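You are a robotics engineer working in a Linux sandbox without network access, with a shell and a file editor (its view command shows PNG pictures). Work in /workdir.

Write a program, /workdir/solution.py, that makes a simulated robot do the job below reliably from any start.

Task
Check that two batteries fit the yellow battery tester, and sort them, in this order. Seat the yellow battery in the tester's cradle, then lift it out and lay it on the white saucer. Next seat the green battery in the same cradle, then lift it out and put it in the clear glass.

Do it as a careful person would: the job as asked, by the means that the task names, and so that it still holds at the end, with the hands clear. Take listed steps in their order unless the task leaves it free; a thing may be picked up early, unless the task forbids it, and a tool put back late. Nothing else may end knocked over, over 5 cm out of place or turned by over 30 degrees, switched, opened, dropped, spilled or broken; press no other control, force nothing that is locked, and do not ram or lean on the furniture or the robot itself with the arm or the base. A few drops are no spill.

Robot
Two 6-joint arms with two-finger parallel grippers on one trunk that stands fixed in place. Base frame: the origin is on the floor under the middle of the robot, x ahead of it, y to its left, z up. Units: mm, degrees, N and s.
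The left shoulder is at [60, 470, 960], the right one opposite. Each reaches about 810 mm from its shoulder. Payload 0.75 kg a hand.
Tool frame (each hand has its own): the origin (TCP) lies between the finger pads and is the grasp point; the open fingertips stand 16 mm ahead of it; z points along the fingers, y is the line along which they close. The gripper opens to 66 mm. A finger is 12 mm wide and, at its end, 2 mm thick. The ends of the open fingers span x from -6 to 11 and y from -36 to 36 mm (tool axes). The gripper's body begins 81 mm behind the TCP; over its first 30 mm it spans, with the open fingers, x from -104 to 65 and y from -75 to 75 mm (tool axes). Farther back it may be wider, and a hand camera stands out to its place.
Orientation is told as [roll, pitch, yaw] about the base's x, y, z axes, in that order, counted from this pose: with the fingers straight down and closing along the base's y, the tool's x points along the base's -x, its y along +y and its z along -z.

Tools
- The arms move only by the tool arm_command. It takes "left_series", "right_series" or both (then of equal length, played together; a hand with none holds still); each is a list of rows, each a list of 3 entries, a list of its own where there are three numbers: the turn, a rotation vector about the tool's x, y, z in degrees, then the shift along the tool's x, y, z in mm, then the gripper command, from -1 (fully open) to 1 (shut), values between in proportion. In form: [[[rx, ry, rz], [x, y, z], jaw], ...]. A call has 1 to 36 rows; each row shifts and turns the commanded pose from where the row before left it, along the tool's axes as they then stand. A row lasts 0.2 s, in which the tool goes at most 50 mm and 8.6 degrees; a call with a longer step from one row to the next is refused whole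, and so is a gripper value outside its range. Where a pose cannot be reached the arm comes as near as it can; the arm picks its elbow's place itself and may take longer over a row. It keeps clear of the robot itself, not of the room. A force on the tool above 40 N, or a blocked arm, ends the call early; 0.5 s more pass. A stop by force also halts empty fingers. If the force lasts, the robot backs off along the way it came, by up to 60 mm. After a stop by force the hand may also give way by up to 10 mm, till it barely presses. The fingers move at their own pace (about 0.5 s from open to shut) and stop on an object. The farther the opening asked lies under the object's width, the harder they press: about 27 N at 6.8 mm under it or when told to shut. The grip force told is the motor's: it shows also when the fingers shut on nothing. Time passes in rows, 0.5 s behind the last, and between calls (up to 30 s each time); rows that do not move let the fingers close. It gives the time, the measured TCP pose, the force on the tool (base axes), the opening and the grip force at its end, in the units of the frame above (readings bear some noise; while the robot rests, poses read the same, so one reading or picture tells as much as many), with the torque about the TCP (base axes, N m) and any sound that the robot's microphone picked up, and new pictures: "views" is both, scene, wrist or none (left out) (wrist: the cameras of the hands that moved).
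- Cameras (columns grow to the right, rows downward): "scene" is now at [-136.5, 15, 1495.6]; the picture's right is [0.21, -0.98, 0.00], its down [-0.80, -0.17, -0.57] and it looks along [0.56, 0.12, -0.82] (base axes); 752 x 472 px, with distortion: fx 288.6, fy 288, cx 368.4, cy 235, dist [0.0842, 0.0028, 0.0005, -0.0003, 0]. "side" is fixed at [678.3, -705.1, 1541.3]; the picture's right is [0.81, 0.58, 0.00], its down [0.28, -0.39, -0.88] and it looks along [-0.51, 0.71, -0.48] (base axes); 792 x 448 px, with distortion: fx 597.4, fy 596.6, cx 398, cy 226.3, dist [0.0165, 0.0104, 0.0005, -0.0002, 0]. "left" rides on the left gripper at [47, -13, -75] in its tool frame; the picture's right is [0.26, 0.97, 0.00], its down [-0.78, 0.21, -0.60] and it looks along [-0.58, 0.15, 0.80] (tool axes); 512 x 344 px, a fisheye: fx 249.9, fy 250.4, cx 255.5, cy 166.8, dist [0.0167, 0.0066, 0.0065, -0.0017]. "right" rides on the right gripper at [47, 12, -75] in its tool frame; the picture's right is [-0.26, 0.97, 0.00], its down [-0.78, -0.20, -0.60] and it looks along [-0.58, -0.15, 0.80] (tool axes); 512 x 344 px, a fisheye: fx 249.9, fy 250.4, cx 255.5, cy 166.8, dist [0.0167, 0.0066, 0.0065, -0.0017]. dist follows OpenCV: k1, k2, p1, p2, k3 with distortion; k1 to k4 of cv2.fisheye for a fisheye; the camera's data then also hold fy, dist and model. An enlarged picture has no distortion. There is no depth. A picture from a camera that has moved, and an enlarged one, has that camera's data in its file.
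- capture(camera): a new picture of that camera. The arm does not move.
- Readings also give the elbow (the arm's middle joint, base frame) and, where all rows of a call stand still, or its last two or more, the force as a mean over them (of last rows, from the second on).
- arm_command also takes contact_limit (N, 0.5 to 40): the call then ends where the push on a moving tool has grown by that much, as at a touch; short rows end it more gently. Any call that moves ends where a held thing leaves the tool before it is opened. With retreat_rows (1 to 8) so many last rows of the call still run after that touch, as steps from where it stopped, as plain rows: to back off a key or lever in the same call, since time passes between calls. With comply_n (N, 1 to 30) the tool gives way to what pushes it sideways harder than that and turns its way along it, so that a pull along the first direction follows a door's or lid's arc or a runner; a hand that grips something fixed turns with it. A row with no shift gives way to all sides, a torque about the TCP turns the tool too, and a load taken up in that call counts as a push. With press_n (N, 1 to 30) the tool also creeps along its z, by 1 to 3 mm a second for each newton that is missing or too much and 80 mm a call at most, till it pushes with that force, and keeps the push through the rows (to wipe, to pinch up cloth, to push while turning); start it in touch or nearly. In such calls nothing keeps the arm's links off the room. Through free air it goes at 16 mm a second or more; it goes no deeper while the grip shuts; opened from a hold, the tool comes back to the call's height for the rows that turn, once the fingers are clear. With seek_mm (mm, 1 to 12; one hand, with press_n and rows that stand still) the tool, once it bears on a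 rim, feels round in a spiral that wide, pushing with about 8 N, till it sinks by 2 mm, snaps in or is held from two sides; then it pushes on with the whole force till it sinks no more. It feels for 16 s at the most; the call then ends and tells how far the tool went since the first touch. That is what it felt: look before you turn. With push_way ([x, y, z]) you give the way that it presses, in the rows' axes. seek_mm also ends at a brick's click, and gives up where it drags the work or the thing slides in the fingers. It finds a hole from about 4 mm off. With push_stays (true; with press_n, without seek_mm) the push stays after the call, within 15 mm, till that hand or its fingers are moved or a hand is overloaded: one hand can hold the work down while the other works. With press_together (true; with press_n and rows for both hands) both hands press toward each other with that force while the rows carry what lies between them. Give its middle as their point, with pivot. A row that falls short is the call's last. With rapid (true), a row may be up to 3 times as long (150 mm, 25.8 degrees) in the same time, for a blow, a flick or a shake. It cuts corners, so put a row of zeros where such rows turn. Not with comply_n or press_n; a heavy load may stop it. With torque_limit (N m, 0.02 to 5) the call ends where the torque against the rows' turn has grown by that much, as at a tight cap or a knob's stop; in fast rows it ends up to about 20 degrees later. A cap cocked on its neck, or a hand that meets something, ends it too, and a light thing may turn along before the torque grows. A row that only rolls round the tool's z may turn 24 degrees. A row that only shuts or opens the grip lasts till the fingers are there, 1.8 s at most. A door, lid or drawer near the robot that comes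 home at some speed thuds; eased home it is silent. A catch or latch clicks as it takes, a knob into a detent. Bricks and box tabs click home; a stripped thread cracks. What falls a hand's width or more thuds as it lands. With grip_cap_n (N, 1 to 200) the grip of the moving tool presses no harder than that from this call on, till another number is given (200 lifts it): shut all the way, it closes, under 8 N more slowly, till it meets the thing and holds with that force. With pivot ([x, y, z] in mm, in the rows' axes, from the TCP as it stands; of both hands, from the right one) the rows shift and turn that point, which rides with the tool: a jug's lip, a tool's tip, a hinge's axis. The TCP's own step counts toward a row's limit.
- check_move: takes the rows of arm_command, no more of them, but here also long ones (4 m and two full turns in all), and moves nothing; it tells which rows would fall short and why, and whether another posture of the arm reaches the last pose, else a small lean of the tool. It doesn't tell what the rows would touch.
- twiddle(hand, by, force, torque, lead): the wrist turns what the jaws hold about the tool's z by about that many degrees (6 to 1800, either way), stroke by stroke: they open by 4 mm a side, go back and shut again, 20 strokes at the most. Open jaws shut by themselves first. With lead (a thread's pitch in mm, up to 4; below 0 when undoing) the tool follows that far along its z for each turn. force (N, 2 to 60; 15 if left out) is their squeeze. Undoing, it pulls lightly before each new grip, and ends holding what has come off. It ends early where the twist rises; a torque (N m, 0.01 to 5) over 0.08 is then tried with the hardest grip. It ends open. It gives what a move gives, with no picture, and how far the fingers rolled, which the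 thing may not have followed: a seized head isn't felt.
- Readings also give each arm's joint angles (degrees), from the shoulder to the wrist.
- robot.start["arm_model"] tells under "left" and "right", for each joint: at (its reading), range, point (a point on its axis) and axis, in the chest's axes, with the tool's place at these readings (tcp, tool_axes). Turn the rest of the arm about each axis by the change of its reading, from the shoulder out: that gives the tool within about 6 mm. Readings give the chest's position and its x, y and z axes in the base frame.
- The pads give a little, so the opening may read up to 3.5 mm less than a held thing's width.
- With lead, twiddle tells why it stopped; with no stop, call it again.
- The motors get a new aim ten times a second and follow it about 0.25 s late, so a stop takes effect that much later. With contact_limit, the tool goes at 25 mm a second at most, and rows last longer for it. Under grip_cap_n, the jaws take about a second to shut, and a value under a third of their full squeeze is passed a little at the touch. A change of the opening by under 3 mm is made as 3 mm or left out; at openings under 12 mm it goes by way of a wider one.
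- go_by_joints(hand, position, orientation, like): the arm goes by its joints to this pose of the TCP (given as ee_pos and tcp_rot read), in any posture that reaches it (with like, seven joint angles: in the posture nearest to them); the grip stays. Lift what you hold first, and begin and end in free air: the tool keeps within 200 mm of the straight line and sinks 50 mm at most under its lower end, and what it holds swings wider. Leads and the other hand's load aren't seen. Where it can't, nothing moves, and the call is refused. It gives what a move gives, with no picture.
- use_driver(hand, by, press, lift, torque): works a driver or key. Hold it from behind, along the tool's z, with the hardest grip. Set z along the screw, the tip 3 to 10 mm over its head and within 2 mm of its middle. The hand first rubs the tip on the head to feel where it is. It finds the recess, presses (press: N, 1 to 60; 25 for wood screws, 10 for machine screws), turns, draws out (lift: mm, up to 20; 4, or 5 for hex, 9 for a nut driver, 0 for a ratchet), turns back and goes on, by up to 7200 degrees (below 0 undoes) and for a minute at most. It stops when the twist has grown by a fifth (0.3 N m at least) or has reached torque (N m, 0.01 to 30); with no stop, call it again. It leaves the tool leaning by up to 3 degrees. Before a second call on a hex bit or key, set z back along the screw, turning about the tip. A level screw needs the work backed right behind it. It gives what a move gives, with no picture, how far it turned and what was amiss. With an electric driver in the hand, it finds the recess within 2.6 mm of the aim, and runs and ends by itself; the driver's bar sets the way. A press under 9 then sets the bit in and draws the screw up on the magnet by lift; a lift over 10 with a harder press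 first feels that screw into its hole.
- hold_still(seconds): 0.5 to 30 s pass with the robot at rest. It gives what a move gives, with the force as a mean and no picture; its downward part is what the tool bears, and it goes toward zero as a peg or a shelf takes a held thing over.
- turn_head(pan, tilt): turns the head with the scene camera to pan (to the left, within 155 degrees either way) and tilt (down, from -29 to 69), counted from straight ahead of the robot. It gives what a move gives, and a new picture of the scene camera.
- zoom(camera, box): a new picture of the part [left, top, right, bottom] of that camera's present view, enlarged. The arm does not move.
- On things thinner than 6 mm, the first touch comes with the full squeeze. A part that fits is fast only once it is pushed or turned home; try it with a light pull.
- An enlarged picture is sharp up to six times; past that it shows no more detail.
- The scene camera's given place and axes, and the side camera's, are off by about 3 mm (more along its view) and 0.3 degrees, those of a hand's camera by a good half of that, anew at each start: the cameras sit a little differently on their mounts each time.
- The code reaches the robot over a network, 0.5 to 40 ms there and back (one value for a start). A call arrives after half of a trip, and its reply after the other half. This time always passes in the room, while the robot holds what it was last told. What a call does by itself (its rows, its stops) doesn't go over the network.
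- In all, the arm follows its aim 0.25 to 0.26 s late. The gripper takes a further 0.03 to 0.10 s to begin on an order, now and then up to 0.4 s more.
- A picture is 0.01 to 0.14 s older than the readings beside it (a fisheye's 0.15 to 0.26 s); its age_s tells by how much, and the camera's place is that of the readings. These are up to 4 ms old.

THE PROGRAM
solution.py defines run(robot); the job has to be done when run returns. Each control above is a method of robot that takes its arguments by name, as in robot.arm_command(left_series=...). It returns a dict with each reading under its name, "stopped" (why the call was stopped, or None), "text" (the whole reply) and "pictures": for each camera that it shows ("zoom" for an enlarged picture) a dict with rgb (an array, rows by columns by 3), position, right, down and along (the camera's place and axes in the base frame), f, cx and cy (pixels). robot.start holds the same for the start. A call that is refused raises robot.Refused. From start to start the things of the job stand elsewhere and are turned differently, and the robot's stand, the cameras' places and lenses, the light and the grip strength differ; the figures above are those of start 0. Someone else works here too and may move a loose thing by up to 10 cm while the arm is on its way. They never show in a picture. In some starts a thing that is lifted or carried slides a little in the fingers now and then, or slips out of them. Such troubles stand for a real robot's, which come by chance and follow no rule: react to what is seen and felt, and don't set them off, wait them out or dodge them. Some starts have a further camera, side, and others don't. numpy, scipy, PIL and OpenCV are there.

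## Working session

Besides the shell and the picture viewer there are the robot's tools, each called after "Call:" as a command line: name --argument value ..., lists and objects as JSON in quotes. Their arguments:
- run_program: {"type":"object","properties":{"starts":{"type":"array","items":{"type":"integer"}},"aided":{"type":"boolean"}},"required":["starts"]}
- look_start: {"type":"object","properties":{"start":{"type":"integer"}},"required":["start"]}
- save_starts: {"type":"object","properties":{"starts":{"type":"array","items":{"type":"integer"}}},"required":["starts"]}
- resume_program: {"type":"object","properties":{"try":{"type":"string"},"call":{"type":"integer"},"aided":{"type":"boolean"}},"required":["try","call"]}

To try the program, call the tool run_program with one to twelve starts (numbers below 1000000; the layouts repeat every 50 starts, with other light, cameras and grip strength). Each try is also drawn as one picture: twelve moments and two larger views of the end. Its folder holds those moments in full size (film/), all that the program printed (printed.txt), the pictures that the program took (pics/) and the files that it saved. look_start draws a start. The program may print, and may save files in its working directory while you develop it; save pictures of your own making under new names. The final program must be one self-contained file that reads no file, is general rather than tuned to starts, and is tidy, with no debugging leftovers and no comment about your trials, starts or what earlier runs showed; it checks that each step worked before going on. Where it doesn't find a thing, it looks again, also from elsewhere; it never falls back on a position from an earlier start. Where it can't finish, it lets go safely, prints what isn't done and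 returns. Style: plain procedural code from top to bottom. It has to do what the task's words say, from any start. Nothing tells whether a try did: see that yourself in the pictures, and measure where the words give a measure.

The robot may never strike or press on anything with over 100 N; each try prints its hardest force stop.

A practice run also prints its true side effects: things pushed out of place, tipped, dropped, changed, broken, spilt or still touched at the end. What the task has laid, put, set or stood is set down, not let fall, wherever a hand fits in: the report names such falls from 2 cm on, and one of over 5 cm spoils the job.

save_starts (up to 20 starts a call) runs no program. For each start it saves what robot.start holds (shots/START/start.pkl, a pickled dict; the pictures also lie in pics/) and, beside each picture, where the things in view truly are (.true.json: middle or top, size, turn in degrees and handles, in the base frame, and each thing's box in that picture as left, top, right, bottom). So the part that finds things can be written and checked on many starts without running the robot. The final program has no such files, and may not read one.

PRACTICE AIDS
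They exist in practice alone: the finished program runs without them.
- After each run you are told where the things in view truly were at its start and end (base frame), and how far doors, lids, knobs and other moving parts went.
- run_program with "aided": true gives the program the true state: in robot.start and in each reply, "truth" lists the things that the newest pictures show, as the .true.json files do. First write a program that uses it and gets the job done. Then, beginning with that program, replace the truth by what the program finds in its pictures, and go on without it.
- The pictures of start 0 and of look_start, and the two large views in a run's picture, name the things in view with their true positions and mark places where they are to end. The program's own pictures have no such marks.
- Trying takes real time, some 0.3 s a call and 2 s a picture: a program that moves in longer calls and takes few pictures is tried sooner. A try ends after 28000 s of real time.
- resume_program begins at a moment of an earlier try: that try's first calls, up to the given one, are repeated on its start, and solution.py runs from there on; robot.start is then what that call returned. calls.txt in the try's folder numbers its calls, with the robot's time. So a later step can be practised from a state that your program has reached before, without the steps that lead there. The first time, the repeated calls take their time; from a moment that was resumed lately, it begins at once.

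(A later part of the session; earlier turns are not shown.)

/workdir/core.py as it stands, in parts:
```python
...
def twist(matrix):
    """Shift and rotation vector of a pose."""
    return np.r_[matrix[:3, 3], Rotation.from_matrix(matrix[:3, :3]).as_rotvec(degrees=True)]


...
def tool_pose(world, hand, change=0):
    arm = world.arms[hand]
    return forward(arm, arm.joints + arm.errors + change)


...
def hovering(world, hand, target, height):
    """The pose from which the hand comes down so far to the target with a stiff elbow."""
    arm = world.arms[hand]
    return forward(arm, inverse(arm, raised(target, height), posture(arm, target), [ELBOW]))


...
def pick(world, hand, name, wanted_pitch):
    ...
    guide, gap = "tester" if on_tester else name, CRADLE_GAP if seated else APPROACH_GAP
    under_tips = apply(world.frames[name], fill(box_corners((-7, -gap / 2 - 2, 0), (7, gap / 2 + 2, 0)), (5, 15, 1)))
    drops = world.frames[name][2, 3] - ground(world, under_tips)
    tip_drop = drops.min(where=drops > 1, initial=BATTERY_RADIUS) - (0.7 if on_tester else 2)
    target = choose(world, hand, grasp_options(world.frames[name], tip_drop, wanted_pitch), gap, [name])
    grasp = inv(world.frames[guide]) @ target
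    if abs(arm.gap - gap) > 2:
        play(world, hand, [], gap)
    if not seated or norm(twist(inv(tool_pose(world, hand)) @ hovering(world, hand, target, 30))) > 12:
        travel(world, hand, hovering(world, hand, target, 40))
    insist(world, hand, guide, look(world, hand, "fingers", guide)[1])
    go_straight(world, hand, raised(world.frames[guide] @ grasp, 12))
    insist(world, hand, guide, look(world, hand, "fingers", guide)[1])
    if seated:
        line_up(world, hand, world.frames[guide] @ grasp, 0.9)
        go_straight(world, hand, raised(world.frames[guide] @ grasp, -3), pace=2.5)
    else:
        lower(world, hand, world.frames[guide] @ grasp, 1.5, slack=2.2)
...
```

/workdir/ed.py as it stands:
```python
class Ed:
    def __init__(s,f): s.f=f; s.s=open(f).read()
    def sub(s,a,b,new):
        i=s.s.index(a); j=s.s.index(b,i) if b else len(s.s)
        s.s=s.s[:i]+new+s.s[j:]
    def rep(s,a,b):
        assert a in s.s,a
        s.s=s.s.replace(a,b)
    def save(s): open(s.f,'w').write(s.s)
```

```bash
cd /workdir && for r in 019_start2534 019_start2635 016_start111 018_start2432; do echo == $r; ls runs/$r | head -20 | tr '\n' ' '; echo; grep -v '^    J' runs/$r/log.txt | grep -n -B14 -A3 '!! call' | cut -c1-230; done
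```

```text
== 019_start2534
calls.txt film film.png log.pkl log.txt pics printed.txt solution.py 
56-  M24 scene glass ok share 0.79 chi 0 d [-0.4  0.1 -2.2  0.   0.   0. ] at [424.3 279.7 880. ] err 
57->> pick ['left', 'yellow battery', 0] call 45
58-  choose left [   0.    0. -100.] [ 47.2  32.3  69.9  -0.   77.9 -42.6] reach 528
59-  M25 left fingers ok share 0.96 chi 0 d [ 0.2 -0.  -0.1  0.   0.   0. ] at  err [ 2.4  0.5 -0.3 -7.4  0.1 -0.5]
60-  M26 left tester ok share 0.93 chi 4 d [0.1 0.8 0.7 0.2 0.3 0.1] at [402.1 104.1 898. ] err [ 2.4  0.5 -0.3 -7.4 -0.1 -0.5]
61-  go [402.1 103.9 918.9] miss [-2.1  1.6  1. ] tilt [-6.2 -6.5  0.3] F 16 c47
62-  M27 left fingers ok share 0.93 chi 1 d [ 0.2 -0.1 -0.   0.   0.  -0. ] at  err [ 2.4  0.5 -0.3 -7.4 -0.1 -0.5]
63-  M28 left tester ok share 0.68 chi 3 d [ 0.1 -0.6 -0.4 -0.4 -0.1 -0.1] at [402.1 104.3 898. ] err [ 2.4  0.5 -0.3 -7.5  0.1 -0.6]
64-  go [402.1 104.1 918. ] miss [-0.8  1.7 -0.2] tilt [-5.7 -6.4  0.1] F 7 c49
65-  go [402.1 104.1 918.2] miss [-0.8  1.7  0. ] tilt [-5.7 -6.4  0.1] F 3 c50
66-  go [402.1 104.1 918.2] miss [-1.7  1.1  0.1] tilt [-5.9 -6.3  0.2] F 2 c51
67-  go [402.1 104.1 918.1] miss [-1.8  1.1 -0. ] tilt [-6.  -6.3 -0.1] F 2 c52
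68-  go [402.1 104.1 903.9] miss [-1.2  1.1 -4.2] tilt [-5.1 -5.6 -0.1] F 21 c53
69-  gap 0 -> 12.6 F 32.9
70:  !! call 55 59.9 stopped in row 9 (left hand): the held thing left the tool; the commanded pose is now the measured one ['stopped in row 9 (left hand): the held thing left the tool; the commanded pose is now the measured one']
71-Trying again: the yellow battery slipped out of the fingers
72->> recover ['left', 1] call 55
73->> sort_battery ['left', 'yellow battery', 'saucer'] call 55
== 019_start2635
calls.txt film film.png log.pkl log.txt pics printed.txt solution.py 
73->> sort_battery ['left', 'yellow battery', 'saucer'] call 56
74-  M33 scene tester ok share 0.65 chi 1 d [-1.1  1.1  0.8  0.3 -0.1  0.8] at [351.6 149.9 898.1] err 
75-  M34 scene yellow battery ok share 0.89 chi 0 d [ 2.5 -2.1 -0.5 -0.  -0.   0.8] at [353.7 149.6 904.9] err 
76-  M35 scene glass ok share 0.87 chi 1 d [-1.6 -1.2  2.5  0.4 -0.5  0. ] at [298.2 336.2 880. ] err 
77->> pick ['left', 'yellow battery', 0] call 59
78-  choose left [   0.    0. -100.] [ 48.1  19.1  91.4  -0.   69.5 -42. ] reach 464
79-  M36 left fingers ok share 0.92 chi 1 d [ 0.2 -0.1 -0.1  0.   0.  -0. ] at  err [ 0.7 -0.8  1.7  0.4 -3.4  2. ]
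80-  M37 left tester ok share 0.97 chi 6 d [ 1.1 -1.3 -0.9 -0.2 -0.2 -0.8] at [352.1 149.4 898.1] err [ 0.6 -1.   1.8  0.4 -3.3  2.4]
81-  go [352.1 149.3 918.9] miss [-1.4  0.7  1. ] tilt [-1.1 -1.1 -0.1] F 11 c61
82-  M38 left fingers ok share 0.85 chi 1 d [ 0.2 -0.2 -0.   0.1  0.  -0.1] at  err [ 0.6 -1.   1.8  0.4 -3.3  2.4]
83-  M39 left tester ok share 0.96 chi 3 d [-0.4 -0.4 -0.  -0.1 -0.3 -0.1] at [352.1 149.4 898.1] err [ 0.6 -0.9  1.7  0.5 -3.2  2.4]
84-  go [352.1 149.3 917.9] miss [-0.6 -0.6  0.2] tilt [-0.7 -0.9 -0.1] F 2 c63
85-  go [352.1 149.3 903.9] miss [ 0.1  1.3 -3.3] tilt [-0.1 -0.3  0.1] F 7 c64
86-  gap 0 -> 12.5 F 33.4
87:  !! call 66 62.8 stopped in row 6 (left hand): the held thing left the tool; the commanded pose is now the measured one ['stopped in row 6 (left hand): the held thing left the tool; the commanded pose is now the measured one']
88-Trying again: the yellow battery slipped out of the fingers
89->> recover ['left', 1] call 66
90->> sort_battery ['left', 'yellow battery', 'saucer'] call 66
== 016_start111
calls.txt film film.png log.pkl log.txt pics printed.txt solution.py 
131->> travel ['left'] call 95
132-  M53 left fingers ok share 0.93 chi 0 d [ 0.1  0.  -0.1  0.1 -0.   0. ] at  err [ 0.9  0.1 -0.4 -1.6 -0.3  0.9]
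133-  M54 left tester ok share 0.99 chi 1 d [-0.3 -0.2 -0.2 -0.  -0.  -0.2] at [400.2  98.8 898.3] err [ 0.9  0.1 -0.4 -1.6 -0.2  0.9]
134-  go [399.9  84.9 919.3] miss [-0.2  0.6 -0.6] tilt [-0.8 -0.4  0.1] F 18 c98
135-  M55 left fingers ok share 0.85 chi 0 d [ 0.1 -0.  -0.   0.1 -0.  -0. ] at  err [ 0.9  0.1 -0.4 -1.6 -0.2  0.9]
136-  M56 left tester ok share 0.97 chi 1 d [-0.1  0.2 -0.   0.  -0.2 -0. ] at [400.1  98.9 898.3] err [ 0.9  0.1 -0.4 -1.6 -0.2  0.9]
137-  go [399.8  85.  904.3] miss [-0.7  0.9 -3. ] tilt [ 0.2  0.  -0.1] F 5 c100
138-  gap 0 -> 12.5 F 33.3
139-  go [401.   84.4 937.2] miss [ 1.2 -0.7  6.8] tilt [-1.  -1.1 -0. ] F 9 c102
140-  M57 scene glass ok share 0.76 chi 0 d [ 2.3  0.9 -2.6  0.  -0.1  0. ] at [405.7 228.  880. ] err 
141->> put_in_glass ['left', 'green battery'] call 103
142-  M58 left green battery ok share 0.83 chi 6 d [ 1.5  0.7  0.4  0.  -2.6 -1.2] at [20.6  0.4 15.6] err [ 0.9  0.1 -0.4 -1.6 -0.2  0.9]
143-  choose left [ 21. -37. -91.] [ 30.3   4.3 107.9  16.6  47.1 -38.9] reach 403
144->> travel ['left'] call 104
145:  !! call 105 129.7 stopped in row 6 (left hand): the held thing left the tool; the commanded pose is now the measured one ['stopped in row 6 (left hand): the held thing left the tool; the commanded pose is now the measured on
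146-Trying again: the green battery slipped out of the fingers
147->> recover ['left'] call 105
148->> sort_battery ['left', 'green battery', 'glass'] call 105
== 018_start2432
calls.txt film film.png log.pkl log.txt pics printed.txt solution.py 
21->> sort_battery ['left', 'yellow battery', 'saucer'] call 19
22-  M12 scene yellow battery ok share 0.97 chi 1 d [-0.   2.8  5.   0.  -0.   0.1] at [218.9  95.6 886.9] err 
23-  M13 scene glass ok share 0.68 chi 0 d [ 2.6  1.3 -3.2 -0.2  0.   0. ] at [403.4 339.3 880. ] err 
24->> pick ['left', 'yellow battery', 0] call 21
25-  choose left [   0.    0. -100.] [ 67.1  16.3 100.1  -0.   63.6 -10.8] reach 433
26-  gap 27.0 -> 26.9 F 0.0
27->> travel ['left'] call 22
28-  M14 left fingers ok share 0.92 chi 1 d [ 0.1  0.  -0.2  0.1 -0.1  0.1] at  err [-0.2  0.1 -0.1 -0.2  1.7 -0. ]
29-  M15 left yellow battery ok share 0.93 chi 2 d [-1.2  0.9 -1.1 -0.1 -0.3 -0.4] at [217.9  95.6 886.9] err [-0.2 -0.1  0.1 -0.1  1.6  0.1]
30-  go [218.   95.5 898. ] miss [-0.2 -0.8  3.1] tilt [-0.4 -1.4  0.1] F 13 c25
31-  M16 left fingers ok share 0.92 chi 0 d [ 0.1 -0.  -0.1  0.1 -0.   0.1] at  err [-0.3 -0.1  0.1 -0.1  1.6  0. ]
32-  M17 left yellow battery ok share 0.90 chi 2 d [-0.1 -0.1 -1.2  0.  -0.2  0.1] at [217.7  95.7 886.9] err [-0.2 -0.2  0.1 -0.1  1.7  0.1]
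33-  go [217.7  95.5 886. ] miss [-0.4  0.5 -0.1] tilt [-0.2 -0.8  0.1] F 10 c27
34-  gap 0 -> 12.6 F 28.7
35:  !! call 29 28.9 stopped in row 6 (left hand): the held thing left the tool; the commanded pose is now the measured one ['stopped in row 6 (left hand): the held thing left the tool; the commanded pose is now the measured one']
36-Trying again: the yellow battery slipped out of the fingers
37->> recover ['left', 1] call 29
38->> sort_battery ['left', 'yellow battery', 'saucer'] call 29
--
104-  go [346.5 152.  918.9] miss [-0.9  1.   0.4] tilt [-0.7 -0.9 -0.1] F 7 c78
105-  M43 left fingers ok share 0.74 chi 0 d [ 0.1 -0.1 -0.   0.  -0.  -0. ] at  err [-0.3 -0.1  0.1  0.1  1.8  0.3]
106-  M44 left tester ok share 0.96 chi 1 d [ 0.1  0.1 -0.3 -0.1 -0.1  0. ] at [346.4 150.8 898.1] err [-0.3 -0.1  0.1  0.1  1.9  0.3]
107-  go [346.4 152.1 918.8] miss [ 0.  -0.1  0. ] tilt [-0.5 -0.5 -0. ] F 8 c80
108-  go [346.4 152.1 903.9] miss [ 0.2 -1.  -2.6] tilt [ 0.4  0.5 -0. ] F 15 c81
109-  gap 0 -> 12.6 F 28.9
110-  go [346.8 153.1 936.2] miss [-0.1 -0.1  3.6] tilt [-2. -2.  0.] F 15 c83
111-  M45 scene saucer ok share 1.00 chi 1 d [ 3.4 -0.8 -4.3 -0.1 -0.2  0. ] at [ 363.2 -106.   880. ] err 
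112-  M46 scene glass ok share 0.73 chi 0 d [ 2.3  1.4 -2.6 -0.3  0.  -0. ] at [401.5 340.4 880. ] err 
113-FAKE saucer [12.4 22.5  0. ]
114->> lay_on_saucer ['left', 'yellow battery'] call 85
115-  choose left [ 21. -37. -91.] [ 60.6  41.1  60.2  -0.2  53.7 -89.3] reach 551
116->> travel ['left'] call 85
117-  go [347.  153.2 951.8] miss [ 1.1 -0.9  1.5] tilt [ 0.  -0.1  0. ] F 9 c86
118:  !! call 88 95.1 stopped in row 5 (left hand): the held thing left the tool; the commanded pose is now the measured one ['stopped in row 5 (left hand): the held thing left the tool; the commanded pose is now the measured one'
119-Trying again: the yellow battery slipped out of the fingers
120->> recover ['left', 1] call 88
121->> sort_battery ['left', 'yellow battery', 'saucer'] call 88
```

```bash
cd /workdir && grep -l 'slipped' runs/*/log.txt; cat runs/019_start2534/calls.txt | head -70 | cut -c1-160
```

```text
runs/011_start2/log.txt
runs/014_start2/log.txt
runs/016_start111/log.txt
runs/018_start2432/log.txt
runs/019_start2534/log.txt
runs/019_start2635/log.txt
1 1.2 s turn_head
2 1.2 s zoom
3 2.4 s zoom
4 2.5 s zoom
5 2.5 s zoom
6 2.6 s zoom
7 2.7 s zoom
8 2.8 s zoom
9 2.9 s zoom
10 3.3 s zoom
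11 3.4 s zoom
12 3.7 s zoom
13 3.8 s zoom
14 8.9 s arm_command
15 10.5 s arm_command
16 10.5 s zoom
17 10.6 s zoom
18 14.8 s arm_command
19 14.9 s zoom
20 14.9 s zoom
21 15.0 s zoom
22 15.1 s zoom
23 16.6 s arm_command
24 20.2 s arm_command
25 20.2 s zoom
26 22.7 s arm_command
27 22.7 s zoom
28 25.1 s arm_command
29 26.8 s arm_command
30 29.2 s arm_command
31 29.2 s zoom
32 29.3 s zoom
33 29.3 s zoom
34 31.0 s arm_command
35 34.3 s arm_command
36 34.3 s zoom
37 34.4 s zoom
38 37.1 s arm_command
39 37.2 s zoom
40 39.7 s arm_command
41 41.6 s arm_command
42 44.0 s arm_command
43 44.0 s zoom
44 44.1 s zoom
45 44.1 s zoom
46 44.2 s zoom
47 46.4 s arm_command
48 46.4 s zoom
49 48.2 s arm_command
50 49.9 s arm_command
51 51.6 s arm_command
52 53.4 s arm_command
53 55.7 s arm_command
54 57.4 s arm_command
55 59.9 s arm_command
56 59.9 s zoom
57 60.0 s zoom
58 60.1 s zoom
59 60.5 s zoom
60 60.6 s zoom
61 62.0 s arm_command
62 62.0 s zoom
63 63.8 s arm_command
64 63.8 s zoom
65 65.6 s arm_command
66 68.1 s arm_command
67 69.8 s arm_command
68 72.0 s arm_command
69 72.0 s zoom
70 72.0 s zoom
```

```bash
cd /workdir && cp core.py core_019.py && python - <<'E'
from ed import Ed
e=Ed('core.py')
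e.rep('''    if not seated or norm(twist(inv(tool_pose(world, hand)) @ hovering(world, hand, target, 30))) > 12:
''','''    shift, turn = norm(twist(inv(tool_pose(world, hand)) @ hovering(world, hand, target, 30)).reshape(2, 3), axis=1)
    if not seated or shift > 12 or turn > 5:
''')
e.save()
E
cat core.py dev.py > solution.py && python -c "import ast;ast.parse(open('solution.py').read())" && awk '{ if (length($0)>128) print FILENAME": "FNR": "length($0) }' core.py
python - <<'E'
import ast,collections
src=open('/workdir/core.py').read(); t=ast.parse(src)
loads=collections.Counter(n.id for n in ast.walk(t) if isinstance(n,ast.Name) and isinstance(n.ctx,ast.Load))
for n in t.body:
    if isinstance(n,ast.FunctionDef):
        if not loads[n.name]: print('unused fn',n.name)
        l={m.id for m in ast.walk(n) if isinstance(m,ast.Name) and isinstance(m.ctx,ast.Load)}
        s={m.id for m in ast.walk(n) if isinstance(m,ast.Name) and isinstance(m.ctx,ast.Store)}|{a.arg for a in n.args.args}
        if s-l-{'_'}: print(n.name,'unused locals',s-l-{'_'})
    elif isinstance(n,ast.Assign):
        for m in ast.walk(n):
            if isinstance(m,ast.Name) and isinstance(m.ctx,ast.Store) and not loads[m.id]: print('unused const',m.id)
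E
```

```text
follow unused locals {'before'}
```

Call:
run_program --starts '[3027,3121,3233,3316,3404,3509,3631,3737,3814,3918,4023,4134]'

```text
start 3027: the program ran to its end; ended at 157 s after 128 calls; force stops 1, the hardest at 40 N; side effects: none; picture: runs/020_start3027/film.png
truly, at the start (base frame, mm): rechargeable battery middle [281.0, 74.0, 887.0], turned 110.0 degrees; battery tester cradle top [402.0, 100.0, 898.0], turned 0.0 degrees; saucer middle [396.0, -195.0, 889.0], turned 89.0 degrees; rechargeable battery middle [293.0, 198.0, 887.0], turned -111.0 degrees; water glass middle [483.0, 256.0, 926.0], turned -80.0 degrees; battery test button middle [442.0, 100.0, 900.0], slid to -0.0 (shut 0.0, open 2.0); battery tester middle [440.0, 100.0, 893.0], turned -90.0 degrees; encoder enter key middle [454.0, 393.0, 917.0], slid to -0.0 (shut 0.0, open 2.0); returned key card middle [328.0, 410.0, 880.0], turned -98.0 degrees; encoder nine key middle [477.0, 393.0, 917.0], slid to -0.0 (shut 0.0, open 2.0); encoder zero key middle [454.0, 418.0, 917.0], slid to -0.0 (shut 0.0, open 2.0); encoder six key middle [500.0, 393.0, 917.0], slid to -0.0 (shut 0.0, open 2.0); encoder eight key middle [477.0, 418.0, 917.0], slid to -0.0 (shut 0.0, open 2.0); encoder clear key middle [454.0, 443.0, 917.0], slid to -0.0 (shut 0.0, open 2.0); encoder three key middle [523.0, 393.0, 917.0], slid to -0.0 (shut 0.0, open 2.0); encoder five key middle [500.0, 418.0, 917.0], slid to -0.0 (shut 0.0, open 2.0)
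truly, at the end (base frame, mm): rechargeable battery middle [399.0, -198.0, 892.0], turned 29.0 degrees; battery tester cradle top [402.0, 99.0, 898.0], turned 0.0 degrees; saucer middle [396.0, -195.0, 889.0], turned 90.0 degrees; rechargeable battery middle [482.0, 257.0, 899.0], turned -115.0 degrees; water glass middle [483.0, 256.0, 926.0], turned -80.0 degrees; encoder enter key middle [454.0, 393.0, 917.0], slid to -0.0 (shut 0.0, open 2.0); returned key card middle [328.0, 410.0, 880.0], turned -98.0 degrees; encoder zero key middle [454.0, 418.0, 917.0], slid to -0.0 (shut 0.0, open 2.0); encoder clear key middle [454.0, 443.0, 917.0], slid to -0.0 (shut 0.0, open 2.0); encoder nine key middle [477.0, 393.0, 917.0], slid to -0.0 (shut 0.0, open 2.0); encoder eight key middle [477.0, 418.0, 917.0], slid to -0.0 (shut 0.0, open 2.0); encoder seven key middle [477.0, 443.0, 917.0], slid to -0.0 (shut 0.0, open 2.0); encoder six key middle [500.0, 393.0, 917.0], slid to -0.0 (shut 0.0, open 2.0); encoder five key middle [500.0, 418.0, 917.0], slid to -0.0 (shut 0.0, open 2.0); encoder four key middle [500.0, 443.0, 917.0], slid to -0.0 (shut 0.0, open 2.0); encoder three key middle [523.0, 393.0, 917.0], slid to -0.0 (shut 0.0, open 2.0)
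truly, parts that move: battery test button slides from 0 (shut) to 2 (open) mm: -0 at the start, -0 to -0 on the way, -0 at the end; encoder enter key slides from 0 (shut) to 2 (open) mm: -0 at the start, -0 to -0 on the way, -0 at the end; encoder nine key slides from 0 (shut) to 2 (open) mm: -0 at the start, -0 to -0 on the way, -0 at the end; encoder zero key slides from 0 (shut) to 2 (open) mm: -0 at the start, -0 to -0 on the way, -0 at the end; encoder six key slides from 0 (shut) to 2 (open) mm: -0 at the start, -0 to -0 on the way, -0 at the end; encoder eight key slides from 0 (shut) to 2 (open) mm: -0 at the start, -0 to -0 on the way, -0 at the end; encoder clear key slides from 0 (shut) to 2 (open) mm: -0 at the start, -0 to -0 on the way, -0 at the end; encoder three key slides from 0 (shut) to 2 (open) mm: -0 at the start, -0 to -0 on the way, -0 at the end
Trying again: stopped in row 9 (left hand): the force on the tool passed its limit at 40 N (the readings are from after the stop); the commanded pose is now the
Done

start 3121: the program ran to its end; ended at 164 s after 137 calls; force stops 0; side effects: none; picture: runs/020_start3121/film.png
truly, at the start (base frame, mm): rechargeable battery middle [362.0, -8.0, 887.0], turned -75.0 degrees; battery tester cradle top [402.0, 100.0, 898.0], turned 0.0 degrees; saucer middle [361.0, -182.0, 889.0], turned -97.0 degrees; rechargeable battery middle [317.0, 165.0, 887.0], turned -21.0 degrees; water glass middle [446.0, 248.0, 926.0], turned 59.0 degrees; battery test button middle [442.0, 100.0, 900.0], slid to -0.0 (shut 0.0, open 2.0); battery tester middle [440.0, 100.0, 893.0], turned -90.0 degrees; encoder enter key middle [454.0, 393.0, 917.0], slid to -0.0 (shut 0.0, open 2.0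); returned key card middle [328.0, 410.0, 880.0], turned -98.0 degrees; encoder nine key middle [477.0, 393.0, 917.0], slid to -0.0 (shut 0.0, open 2.0); encoder zero key middle [454.0, 418.0, 917.0], slid to -0.0 (shut 0.0, open 2.0); encoder six key middle [500.0, 393.0, 917.0], slid to -0.0 (shut 0.0, open 2.0); encoder eight key middle [477.0, 418.0, 917.0], slid to -0.0 (shut 0.0, open 2.0); encoder clear key middle [454.0, 443.0, 917.0], slid to -0.0 (shut 0.0, open 2.0); encoder three key middle [523.0, 393.0, 917.0], slid to -0.0 (shut 0.0, open 2.0); encoder five key middle [500.0, 418.0, 917.0], slid to -0.0 (shut 0.0, open 2.0)
truly, at the end (base frame, mm): rechargeable battery middle [356.0, -171.0, 892.0], turned -152.0 degrees; battery tester cradle top [399.0, 100.0, 898.0], turned 0.0 degrees; saucer middle [361.0, -181.0, 889.0], turned -97.0 degrees; rechargeable battery middle [446.0, 248.0, 897.0], turned -98.0 degrees; water glass middle [446.0, 248.0, 926.0], turned 59.0 degrees; encoder enter key middle [454.0, 393.0, 917.0], slid to -0.0 (shut 0.0, open 2.0); returned key card middle [328.0, 410.0, 880.0], turned -98.0 degrees; encoder zero key middle [454.0, 418.0, 917.0], slid to -0.0 (shut 0.0, open 2.0); encoder clear key middle [454.0, 443.0, 917.0], slid to -0.0 (shut 0.0, open 2.0); encoder nine key middle [477.0, 393.0, 917.0], slid to -0.0 (shut 0.0, open 2.0); encoder eight key middle [477.0, 418.0, 917.0], slid to -0.0 (shut 0.0, open 2.0); encoder seven key middle [477.0, 443.0, 917.0], slid to -0.0 (shut 0.0, open 2.0); encoder six key middle [500.0, 393.0, 917.0], slid to -0.0 (shut 0.0, open 2.0); encoder five key middle [500.0, 418.0, 917.0], slid to -0.0 (shut 0.0, open 2.0); encoder four key middle [500.0, 443.0, 917.0], slid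 to -0.0 (shut 0.0, open 2.0); encoder three key middle [523.0, 393.0, 917.0], slid to -0.0 (shut 0.0, open 2.0)
truly, parts that move: battery test button slides from 0 (shut) to 2 (open) mm: -0 at the start, -0 to -0 on the way, -0 at the end; encoder enter key slides from 0 (shut) to 2 (open) mm: -0 at the start, -0 to -0 on the way, -0 at the end; encoder nine key slides from 0 (shut) to 2 (open) mm: -0 at the start, -0 to -0 on the way, -0 at the end; encoder zero key slides from 0 (shut) to 2 (open) mm: -0 at the start, -0 to -0 on the way, -0 at the end; encoder six key slides from 0 (shut) to 2 (open) mm: -0 at the start, -0 to -0 on the way, -0 at the end; encoder eight key slides from 0 (shut) to 2 (open) mm: -0 at the start, -0 to -0 on the way, -0 at the end; encoder clear key slides from 0 (shut) to 2 (open) mm: -0 at the start, -0 to -0 on the way, -0 at the end; encoder three key slides from 0 (shut) to 2 (open) mm: -0 at the start, -0 to -0 on the way, -0 at the end
Done

start 3233: the program ran to its end; ended at 211 s after 171 calls; force stops 0; side effects: none; picture: runs/020_start3233/film.png
truly, at the start (base frame, mm): rechargeable battery middle [416.0, -3.0, 887.0], turned -113.0 degrees; battery tester cradle top [352.0, 100.0, 898.0], turned 0.0 degrees; saucer middle [343.0, -174.0, 889.0], turned -112.0 degrees; rechargeable battery middle [239.0, 73.0, 887.0], turned 91.0 degrees; water glass middle [309.0, 218.0, 926.0], turned -178.0 degrees; battery test button middle [392.0, 100.0, 900.0], slid to -0.0 (shut 0.0, open 2.0); battery tester middle [390.0, 100.0, 893.0], turned -90.0 degrees; encoder enter key middle [404.0, 393.0, 917.0], slid to -0.0 (shut 0.0, open 2.0); encoder nine key middle [427.0, 393.0, 917.0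], slid to -0.0 (shut 0.0, open 2.0); returned key card middle [278.0, 410.0, 880.0], turned -98.0 degrees; encoder zero key middle [404.0, 418.0, 917.0], slid to -0.0 (shut 0.0, open 2.0); encoder six key middle [450.0, 393.0, 917.0], slid to -0.0 (shut 0.0, open 2.0); rubber stamp middle [578.0, -20.0, 914.0], turned -90.0 degrees; ink pad middle [568.0, -150.0, 885.0], turned -90.0 degrees; encoder eight key middle [427.0, 418.0, 917.0], slid to -0.0 (shut 0.0, open 2.0); encoder three key middle [473.0, 393.0, 917.0], slid to -0.0 (shut 0.0, open 2.0)
truly, at the end (base frame, mm): rechargeable battery middle [354.0, -203.0, 892.0], turned 21.0 degrees; battery tester cradle top [352.0, 99.0, 898.0], turned 1.0 degrees; saucer middle [343.0, -174.0, 889.0], turned -112.0 degrees; rechargeable battery middle [309.0, 218.0, 898.0], turned 108.0 degrees; water glass middle [309.0, 218.0, 926.0], turned -177.0 degrees; encoder enter key middle [404.0, 393.0, 917.0], slid to -0.0 (shut 0.0, open 2.0); encoder zero key middle [404.0, 418.0, 917.0], slid to -0.0 (shut 0.0, open 2.0); encoder nine key middle [427.0, 393.0, 917.0], slid to -0.0 (shut 0.0, open 2.0); encoder clear key middle [404.0, 443.0, 917.0], slid to -0.0 (shut 0.0, open 2.0); encoder eight key middle [427.0, 418.0, 917.0], slid to -0.0 (shut 0.0, open 2.0); encoder six key middle [450.0, 393.0, 917.0], slid to -0.0 (shut 0.0, open 2.0); encoder seven key middle [427.0, 443.0, 917.0], slid to -0.0 (shut 0.0, open 2.0); encoder five key middle [450.0, 418.0, 917.0], slid to -0.0 (shut 0.0, open 2.0); returned key card middle [278.0, 410.0, 880.0], turned -98.0 degrees; encoder four key middle [450.0, 443.0, 917.0], slid to -0.0 (shut 0.0, open 2.0); encoder three key middle [473.0, 393.0, 917.0], slid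 to -0.0 (shut 0.0, open 2.0)
truly, parts that move: battery test button slides from 0 (shut) to 2 (open) mm: -0 at the start, -0 to -0 on the way, -0 at the end; encoder enter key slides from 0 (shut) to 2 (open) mm: -0 at the start, -0 to -0 on the way, -0 at the end; encoder nine key slides from 0 (shut) to 2 (open) mm: -0 at the start, -0 to -0 on the way, -0 at the end; encoder zero key slides from 0 (shut) to 2 (open) mm: -0 at the start, -0 to -0 on the way, -0 at the end; encoder six key slides from 0 (shut) to 2 (open) mm: -0 at the start, -0 to -0 on the way, -0 at the end; encoder eight key slides from 0 (shut) to 2 (open) mm: -0 at the start, -0 to -0 on the way, -0 at the end; encoder three key slides from 0 (shut) to 2 (open) mm: -0 at the start, -0 to -0 on the way, -0 at the end; encoder clear key slides from 0 (shut) to 2 (open) mm: -0 at the start, -0 to -0 on the way, -0 at the end
Trying again: the yellow battery slipped out of the fingers
Trying again: the green battery was not where it had been seen
Trying again: the green battery slipped out of the fingers
Done

start 3316: the program ran to its end; ended at 172 s after 137 calls; force stops 0; side effects: none; picture: runs/020_start3316/film.png
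truly, at the start (base frame, mm): rechargeable battery middle [289.0, -59.0, 887.0], turned -45.0 degrees; battery tester cradle top [402.0, 100.0, 898.0], turned 0.0 degrees; saucer middle [445.0, -49.0, 889.0], turned 84.0 degrees; rechargeable battery middle [287.0, 122.0, 887.0], turned 175.0 degrees; water glass middle [362.0, 288.0, 926.0], turned 15.0 degrees; battery test button middle [442.0, 100.0, 900.0], slid to -0.0 (shut 0.0, open 2.0); battery tester middle [440.0, 100.0, 893.0], turned -90.0 degrees; encoder enter key middle [454.0, 393.0, 917.0], slid to -0.0 (shut 0.0, open 2.0); returned key card middle [328.0, 410.0, 880.0], turned -98.0 degrees; encoder nine key middle [477.0, 393.0, 917.0], slid to -0.0 (shut 0.0, open 2.0); encoder zero key middle [454.0, 418.0, 917.0], slid to -0.0 (shut 0.0, open 2.0); encoder six key middle [500.0, 393.0, 917.0], slid to -0.0 (shut 0.0, open 2.0); encoder eight key middle [477.0, 418.0, 917.0], slid to -0.0 (shut 0.0, open 2.0); encoder clear key middle [454.0, 443.0, 917.0], slid to -0.0 (shut 0.0, open 2.0); encoder three key middle [523.0, 393.0, 917.0], slid to -0.0 (shut 0.0, open 2.0); encoder five key middle [500.0, 418.0, 917.0], slid to -0.0 (shut 0.0, open 2.0)
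truly, at the end (base frame, mm): rechargeable battery middle [443.0, -49.0, 892.0], turned 39.0 degrees; battery tester cradle top [406.0, 100.0, 898.0], turned 0.0 degrees; saucer middle [445.0, -49.0, 889.0], turned 85.0 degrees; rechargeable battery middle [363.0, 289.0, 901.0], turned -138.0 degrees; water glass middle [362.0, 289.0, 926.0], turned 13.0 degrees; returned key card middle [328.0, 410.0, 880.0], turned -98.0 degrees; encoder enter key middle [454.0, 393.0, 917.0], slid to -0.0 (shut 0.0, open 2.0); encoder zero key middle [454.0, 418.0, 917.0], slid to -0.0 (shut 0.0, open 2.0); encoder clear key middle [454.0, 443.0, 917.0], slid to -0.0 (shut 0.0, open 2.0); encoder nine key middle [477.0, 393.0, 917.0], slid to -0.0 (shut 0.0, open 2.0); encoder eight key middle [477.0, 418.0, 917.0], slid to -0.0 (shut 0.0, open 2.0); encoder seven key middle [477.0, 443.0, 917.0], slid to -0.0 (shut 0.0, open 2.0); encoder six key middle [500.0, 393.0, 917.0], slid to -0.0 (shut 0.0, open 2.0); encoder five key middle [500.0, 418.0, 917.0], slid to -0.0 (shut 0.0, open 2.0); encoder four key middle [500.0, 443.0, 917.0], slid to -0.0 (shut 0.0, open 2.0); encoder three key middle [523.0, 393.0, 917.0], slid to -0.0 (shut 0.0, open 2.0)
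truly, parts that move: battery test button slides from 0 (shut) to 2 (open) mm: -0 at the start, -0 to -0 on the way, -0 at the end; encoder enter key slides from 0 (shut) to 2 (open) mm: -0 at the start, -0 to -0 on the way, -0 at the end; encoder nine key slides from 0 (shut) to 2 (open) mm: -0 at the start, -0 to -0 on the way, -0 at the end; encoder zero key slides from 0 (shut) to 2 (open) mm: -0 at the start, -0 to -0 on the way, -0 at the end; encoder six key slides from 0 (shut) to 2 (open) mm: -0 at the start, -0 to -0 on the way, -0 at the end; encoder eight key slides from 0 (shut) to 2 (open) mm: -0 at the start, -0 to -0 on the way, -0 at the end; encoder clear key slides from 0 (shut) to 2 (open) mm: -0 at the start, -0 to -0 on the way, -0 at the end; encoder three key slides from 0 (shut) to 2 (open) mm: -0 at the start, -0 to -0 on the way, -0 at the end
Done

start 3404: the program ran to its end; ended at 153 s after 120 calls; force stops 0; side effects: none; picture: runs/020_start3404/film.png
truly, at the start (base frame, mm): rechargeable battery middle [236.0, 226.0, 887.0], turned -41.0 degrees; battery tester cradle top [352.0, 200.0, 898.0], turned 0.0 degrees; saucer middle [295.0, -62.0, 889.0], turned 136.0 degrees; rechargeable battery middle [293.0, 266.0, 887.0], turned 59.0 degrees; water glass middle [319.0, 375.0, 926.0], turned 28.0 degrees; encoder enter key middle [404.0, 493.0, 917.0], slid to -0.0 (shut 0.0, open 2.0); encoder zero key middle [404.0, 518.0, 917.0], slid to -0.0 (shut 0.0, open 2.0); encoder nine key middle [427.0, 493.0, 917.0], slid to -0.0 (shut 0.0, open 2.0); encoder clear key middle [404.0, 543.0, 917.0], slid to -0.0 (shut 0.0, open 2.0); encoder eight key middle [427.0, 518.0, 917.0], slid to -0.0 (shut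 0.0, open 2.0); encoder six key middle [450.0, 493.0, 917.0], slid to -0.0 (shut 0.0, open 2.0); encoder seven key middle [427.0, 543.0, 917.0], slid to -0.0 (shut 0.0, open 2.0); encoder five key middle [450.0, 518.0, 917.0], slid to -0.0 (shut 0.0, open 2.0); returned key card middle [278.0, 510.0, 880.0], turned -98.0 degrees; encoder three key middle [473.0, 493.0, 917.0], slid to -0.0 (shut 0.0, open 2.0); encoder four key middle [450.0, 543.0, 917.0], slid to -0.0 (shut 0.0, open 2.0)
truly, at the end (base frame, mm): rechargeable battery middle [295.0, -61.0, 892.0], turned -160.0 degrees; battery tester cradle top [357.0, 200.0, 898.0], turned 0.0 degrees; saucer middle [295.0, -62.0, 889.0], turned 136.0 degrees; rechargeable battery middle [320.0, 375.0, 898.0], turned 132.0 degrees; water glass middle [319.0, 375.0, 926.0], turned 28.0 degrees; encoder enter key middle [404.0, 493.0, 917.0], slid to -0.0 (shut 0.0, open 2.0); encoder nine key middle [427.0, 493.0, 917.0], slid to -0.0 (shut 0.0, open 2.0); battery test button middle [397.0, 200.0, 900.0], slid to -0.0 (shut 0.0, open 2.0); encoder zero key middle [404.0, 518.0, 917.0], slid to -0.0 (shut 0.0, open 2.0); encoder six key middle [450.0, 493.0, 917.0], slid to -0.0 (shut 0.0, open 2.0); battery tester middle [395.0, 200.0, 893.0], turned -90.0 degrees; encoder eight key middle [427.0, 518.0, 917.0], slid to -0.0 (shut 0.0, open 2.0); returned key card middle [278.0, 510.0, 880.0], turned -98.0 degrees; encoder three key middle [473.0, 493.0, 917.0], slid to -0.0 (shut 0.0, open 2.0); encoder clear key middle [404.0, 543.0, 917.0], slid to -0.0 (shut 0.0, open 2.0); encoder five key middle [450.0, 518.0, 917.0], slid to -0.0 (shut 0.0, open 2.0)
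truly, parts that move: encoder enter key slides from 0 (shut) to 2 (open) mm: -0 at the start, -0 to -0 on the way, -0 at the end; encoder zero key slides from 0 (shut) to 2 (open) mm: -0 at the start, -0 to -0 on the way, -0 at the end; encoder nine key slides from 0 (shut) to 2 (open) mm: -0 at the start, -0 to -0 on the way, -0 at the end; encoder clear key slides from 0 (shut) to 2 (open) mm: -0 at the start, -0 to -0 on the way, -0 at the end; encoder eight key slides from 0 (shut) to 2 (open) mm: -0 at the start, -0 to -0 on the way, -0 at the end; encoder six key slides from 0 (shut) to 2 (open) mm: -0 at the start, -0 to -0 on the way, -0 at the end; encoder seven key slides from 0 (shut) to 2 (open) mm: -0 at the start, -0 to -0 on the way, -0 at the end; encoder five key slides from 0 (shut) to 2 (open) mm: -0 at the start, -0 to -0 on the way, -0 at the end
Done

start 3509: the program ran to its end; ended at 157 s after 146 calls; force stops 0; side effects: none; picture: runs/020_start3509/film.png
truly, at the start (base frame, mm): rechargeable battery middle [227.0, 25.0, 887.0], turned -94.0 degrees; battery tester cradle top [352.0, 100.0, 898.0], turned 0.0 degrees; saucer middle [435.0, -126.0, 889.0], turned 101.0 degrees; rechargeable battery middle [250.0, 169.0, 887.0], turned -48.0 degrees; water glass middle [439.0, 233.0, 926.0], turned -32.0 degrees; battery test button middle [392.0, 100.0, 900.0], slid to -0.0 (shut 0.0, open 2.0); battery tester middle [390.0, 100.0, 893.0], turned -90.0 degrees; encoder enter key middle [404.0, 393.0, 917.0], slid to -0.0 (shut 0.0, open 2.0); encoder nine key middle [427.0, 393.0, 917.0], slid to -0.0 (shut 0.0, open 2.0); encoder zero key middle [404.0, 418.0, 917.0], slid to -0.0 (shut 0.0, open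 2.0); encoder six key middle [450.0, 393.0, 917.0], slid to -0.0 (shut 0.0, open 2.0); returned key card middle [278.0, 410.0, 880.0], turned -98.0 degrees; encoder eight key middle [427.0, 418.0, 917.0], slid to -0.0 (shut 0.0, open 2.0); encoder three key middle [473.0, 393.0, 917.0], slid to -0.0 (shut 0.0, open 2.0); encoder clear key middle [404.0, 443.0, 917.0], slid to -0.0 (shut 0.0, open 2.0); encoder five key middle [450.0, 418.0, 917.0], slid to -0.0 (shut 0.0, open 2.0)
truly, at the end (base frame, mm): rechargeable battery middle [429.0, -120.0, 892.0], turned -150.0 degrees; battery tester cradle top [349.0, 98.0, 898.0], turned 1.0 degrees; saucer middle [435.0, -126.0, 889.0], turned 101.0 degrees; rechargeable battery middle [439.0, 234.0, 899.0], turned -103.0 degrees; water glass middle [439.0, 233.0, 926.0], turned -33.0 degrees; encoder enter key middle [404.0, 393.0, 917.0], slid to -0.0 (shut 0.0, open 2.0); encoder zero key middle [404.0, 418.0, 917.0], slid to -0.0 (shut 0.0, open 2.0); encoder nine key middle [427.0, 393.0, 917.0], slid to -0.0 (shut 0.0, open 2.0); encoder clear key middle [404.0, 443.0, 917.0], slid to -0.0 (shut 0.0, open 2.0); encoder eight key middle [427.0, 418.0, 917.0], slid to -0.0 (shut 0.0, open 2.0); encoder six key middle [450.0, 393.0, 917.0], slid to -0.0 (shut 0.0, open 2.0); encoder seven key middle [427.0, 443.0, 917.0], slid to -0.0 (shut 0.0, open 2.0); returned key card middle [278.0, 410.0, 880.0], turned -98.0 degrees; encoder five key middle [450.0, 418.0, 917.0], slid to -0.0 (shut 0.0, open 2.0); encoder four key middle [450.0, 443.0, 917.0], slid to -0.0 (shut 0.0, open 2.0); encoder three key middle [473.0, 393.0, 917.0], slid to -0.0 (shut 0.0, open 2.0)
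truly, parts that move: battery test button slides from 0 (shut) to 2 (open) mm: -0 at the start, -0 to -0 on the way, -0 at the end; encoder enter key slides from 0 (shut) to 2 (open) mm: -0 at the start, -0 to -0 on the way, -0 at the end; encoder nine key slides from 0 (shut) to 2 (open) mm: -0 at the start, -0 to -0 on the way, -0 at the end; encoder zero key slides from 0 (shut) to 2 (open) mm: -0 at the start, -0 to -0 on the way, -0 at the end; encoder six key slides from 0 (shut) to 2 (open) mm: -0 at the start, -0 to -0 on the way, -0 at the end; encoder eight key slides from 0 (shut) to 2 (open) mm: -0 at the start, -0 to -0 on the way, -0 at the end; encoder three key slides from 0 (shut) to 2 (open) mm: -0 at the start, -0 to -0 on the way, -0 at the end; encoder clear key slides from 0 (shut) to 2 (open) mm: -0 at the start, -0 to -0 on the way, -0 at the end
Done

start 3631: the program ran to its end; ended at 179 s after 153 calls; force stops 0; side effects: none; picture: runs/020_start3631/film.png
truly, at the start (base frame, mm): rechargeable battery middle [266.0, 40.0, 887.0], turned -101.0 degrees; battery tester cradle top [352.0, 100.0, 898.0], turned 0.0 degrees; saucer middle [358.0, -166.0, 889.0], turned -129.0 degrees; rechargeable battery middle [285.0, 309.0, 887.0], turned 151.0 degrees; water glass middle [408.0, 257.0, 926.0], turned -131.0 degrees; encoder enter key middle [404.0, 393.0, 917.0], slid to -0.0 (shut 0.0, open 2.0); encoder zero key middle [404.0, 418.0, 917.0], slid to -0.0 (shut 0.0, open 2.0); encoder nine key middle [427.0, 393.0, 917.0], slid to -0.0 (shut 0.0, open 2.0); encoder eight key middle [427.0, 418.0, 917.0], slid to -0.0 (shut 0.0, open 2.0); encoder clear key middle [404.0, 443.0, 917.0], slid to -0.0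 (shut 0.0, open 2.0); encoder six key middle [450.0, 393.0, 917.0], slid to -0.0 (shut 0.0, open 2.0); returned key card middle [278.0, 410.0, 880.0], turned -98.0 degrees; encoder seven key middle [427.0, 443.0, 917.0], slid to -0.0 (shut 0.0, open 2.0); encoder five key middle [450.0, 418.0, 917.0], slid to -0.0 (shut 0.0, open 2.0); encoder three key middle [473.0, 393.0, 917.0], slid to -0.0 (shut 0.0, open 2.0); encoder four key middle [450.0, 443.0, 917.0], slid to -0.0 (shut 0.0, open 2.0)
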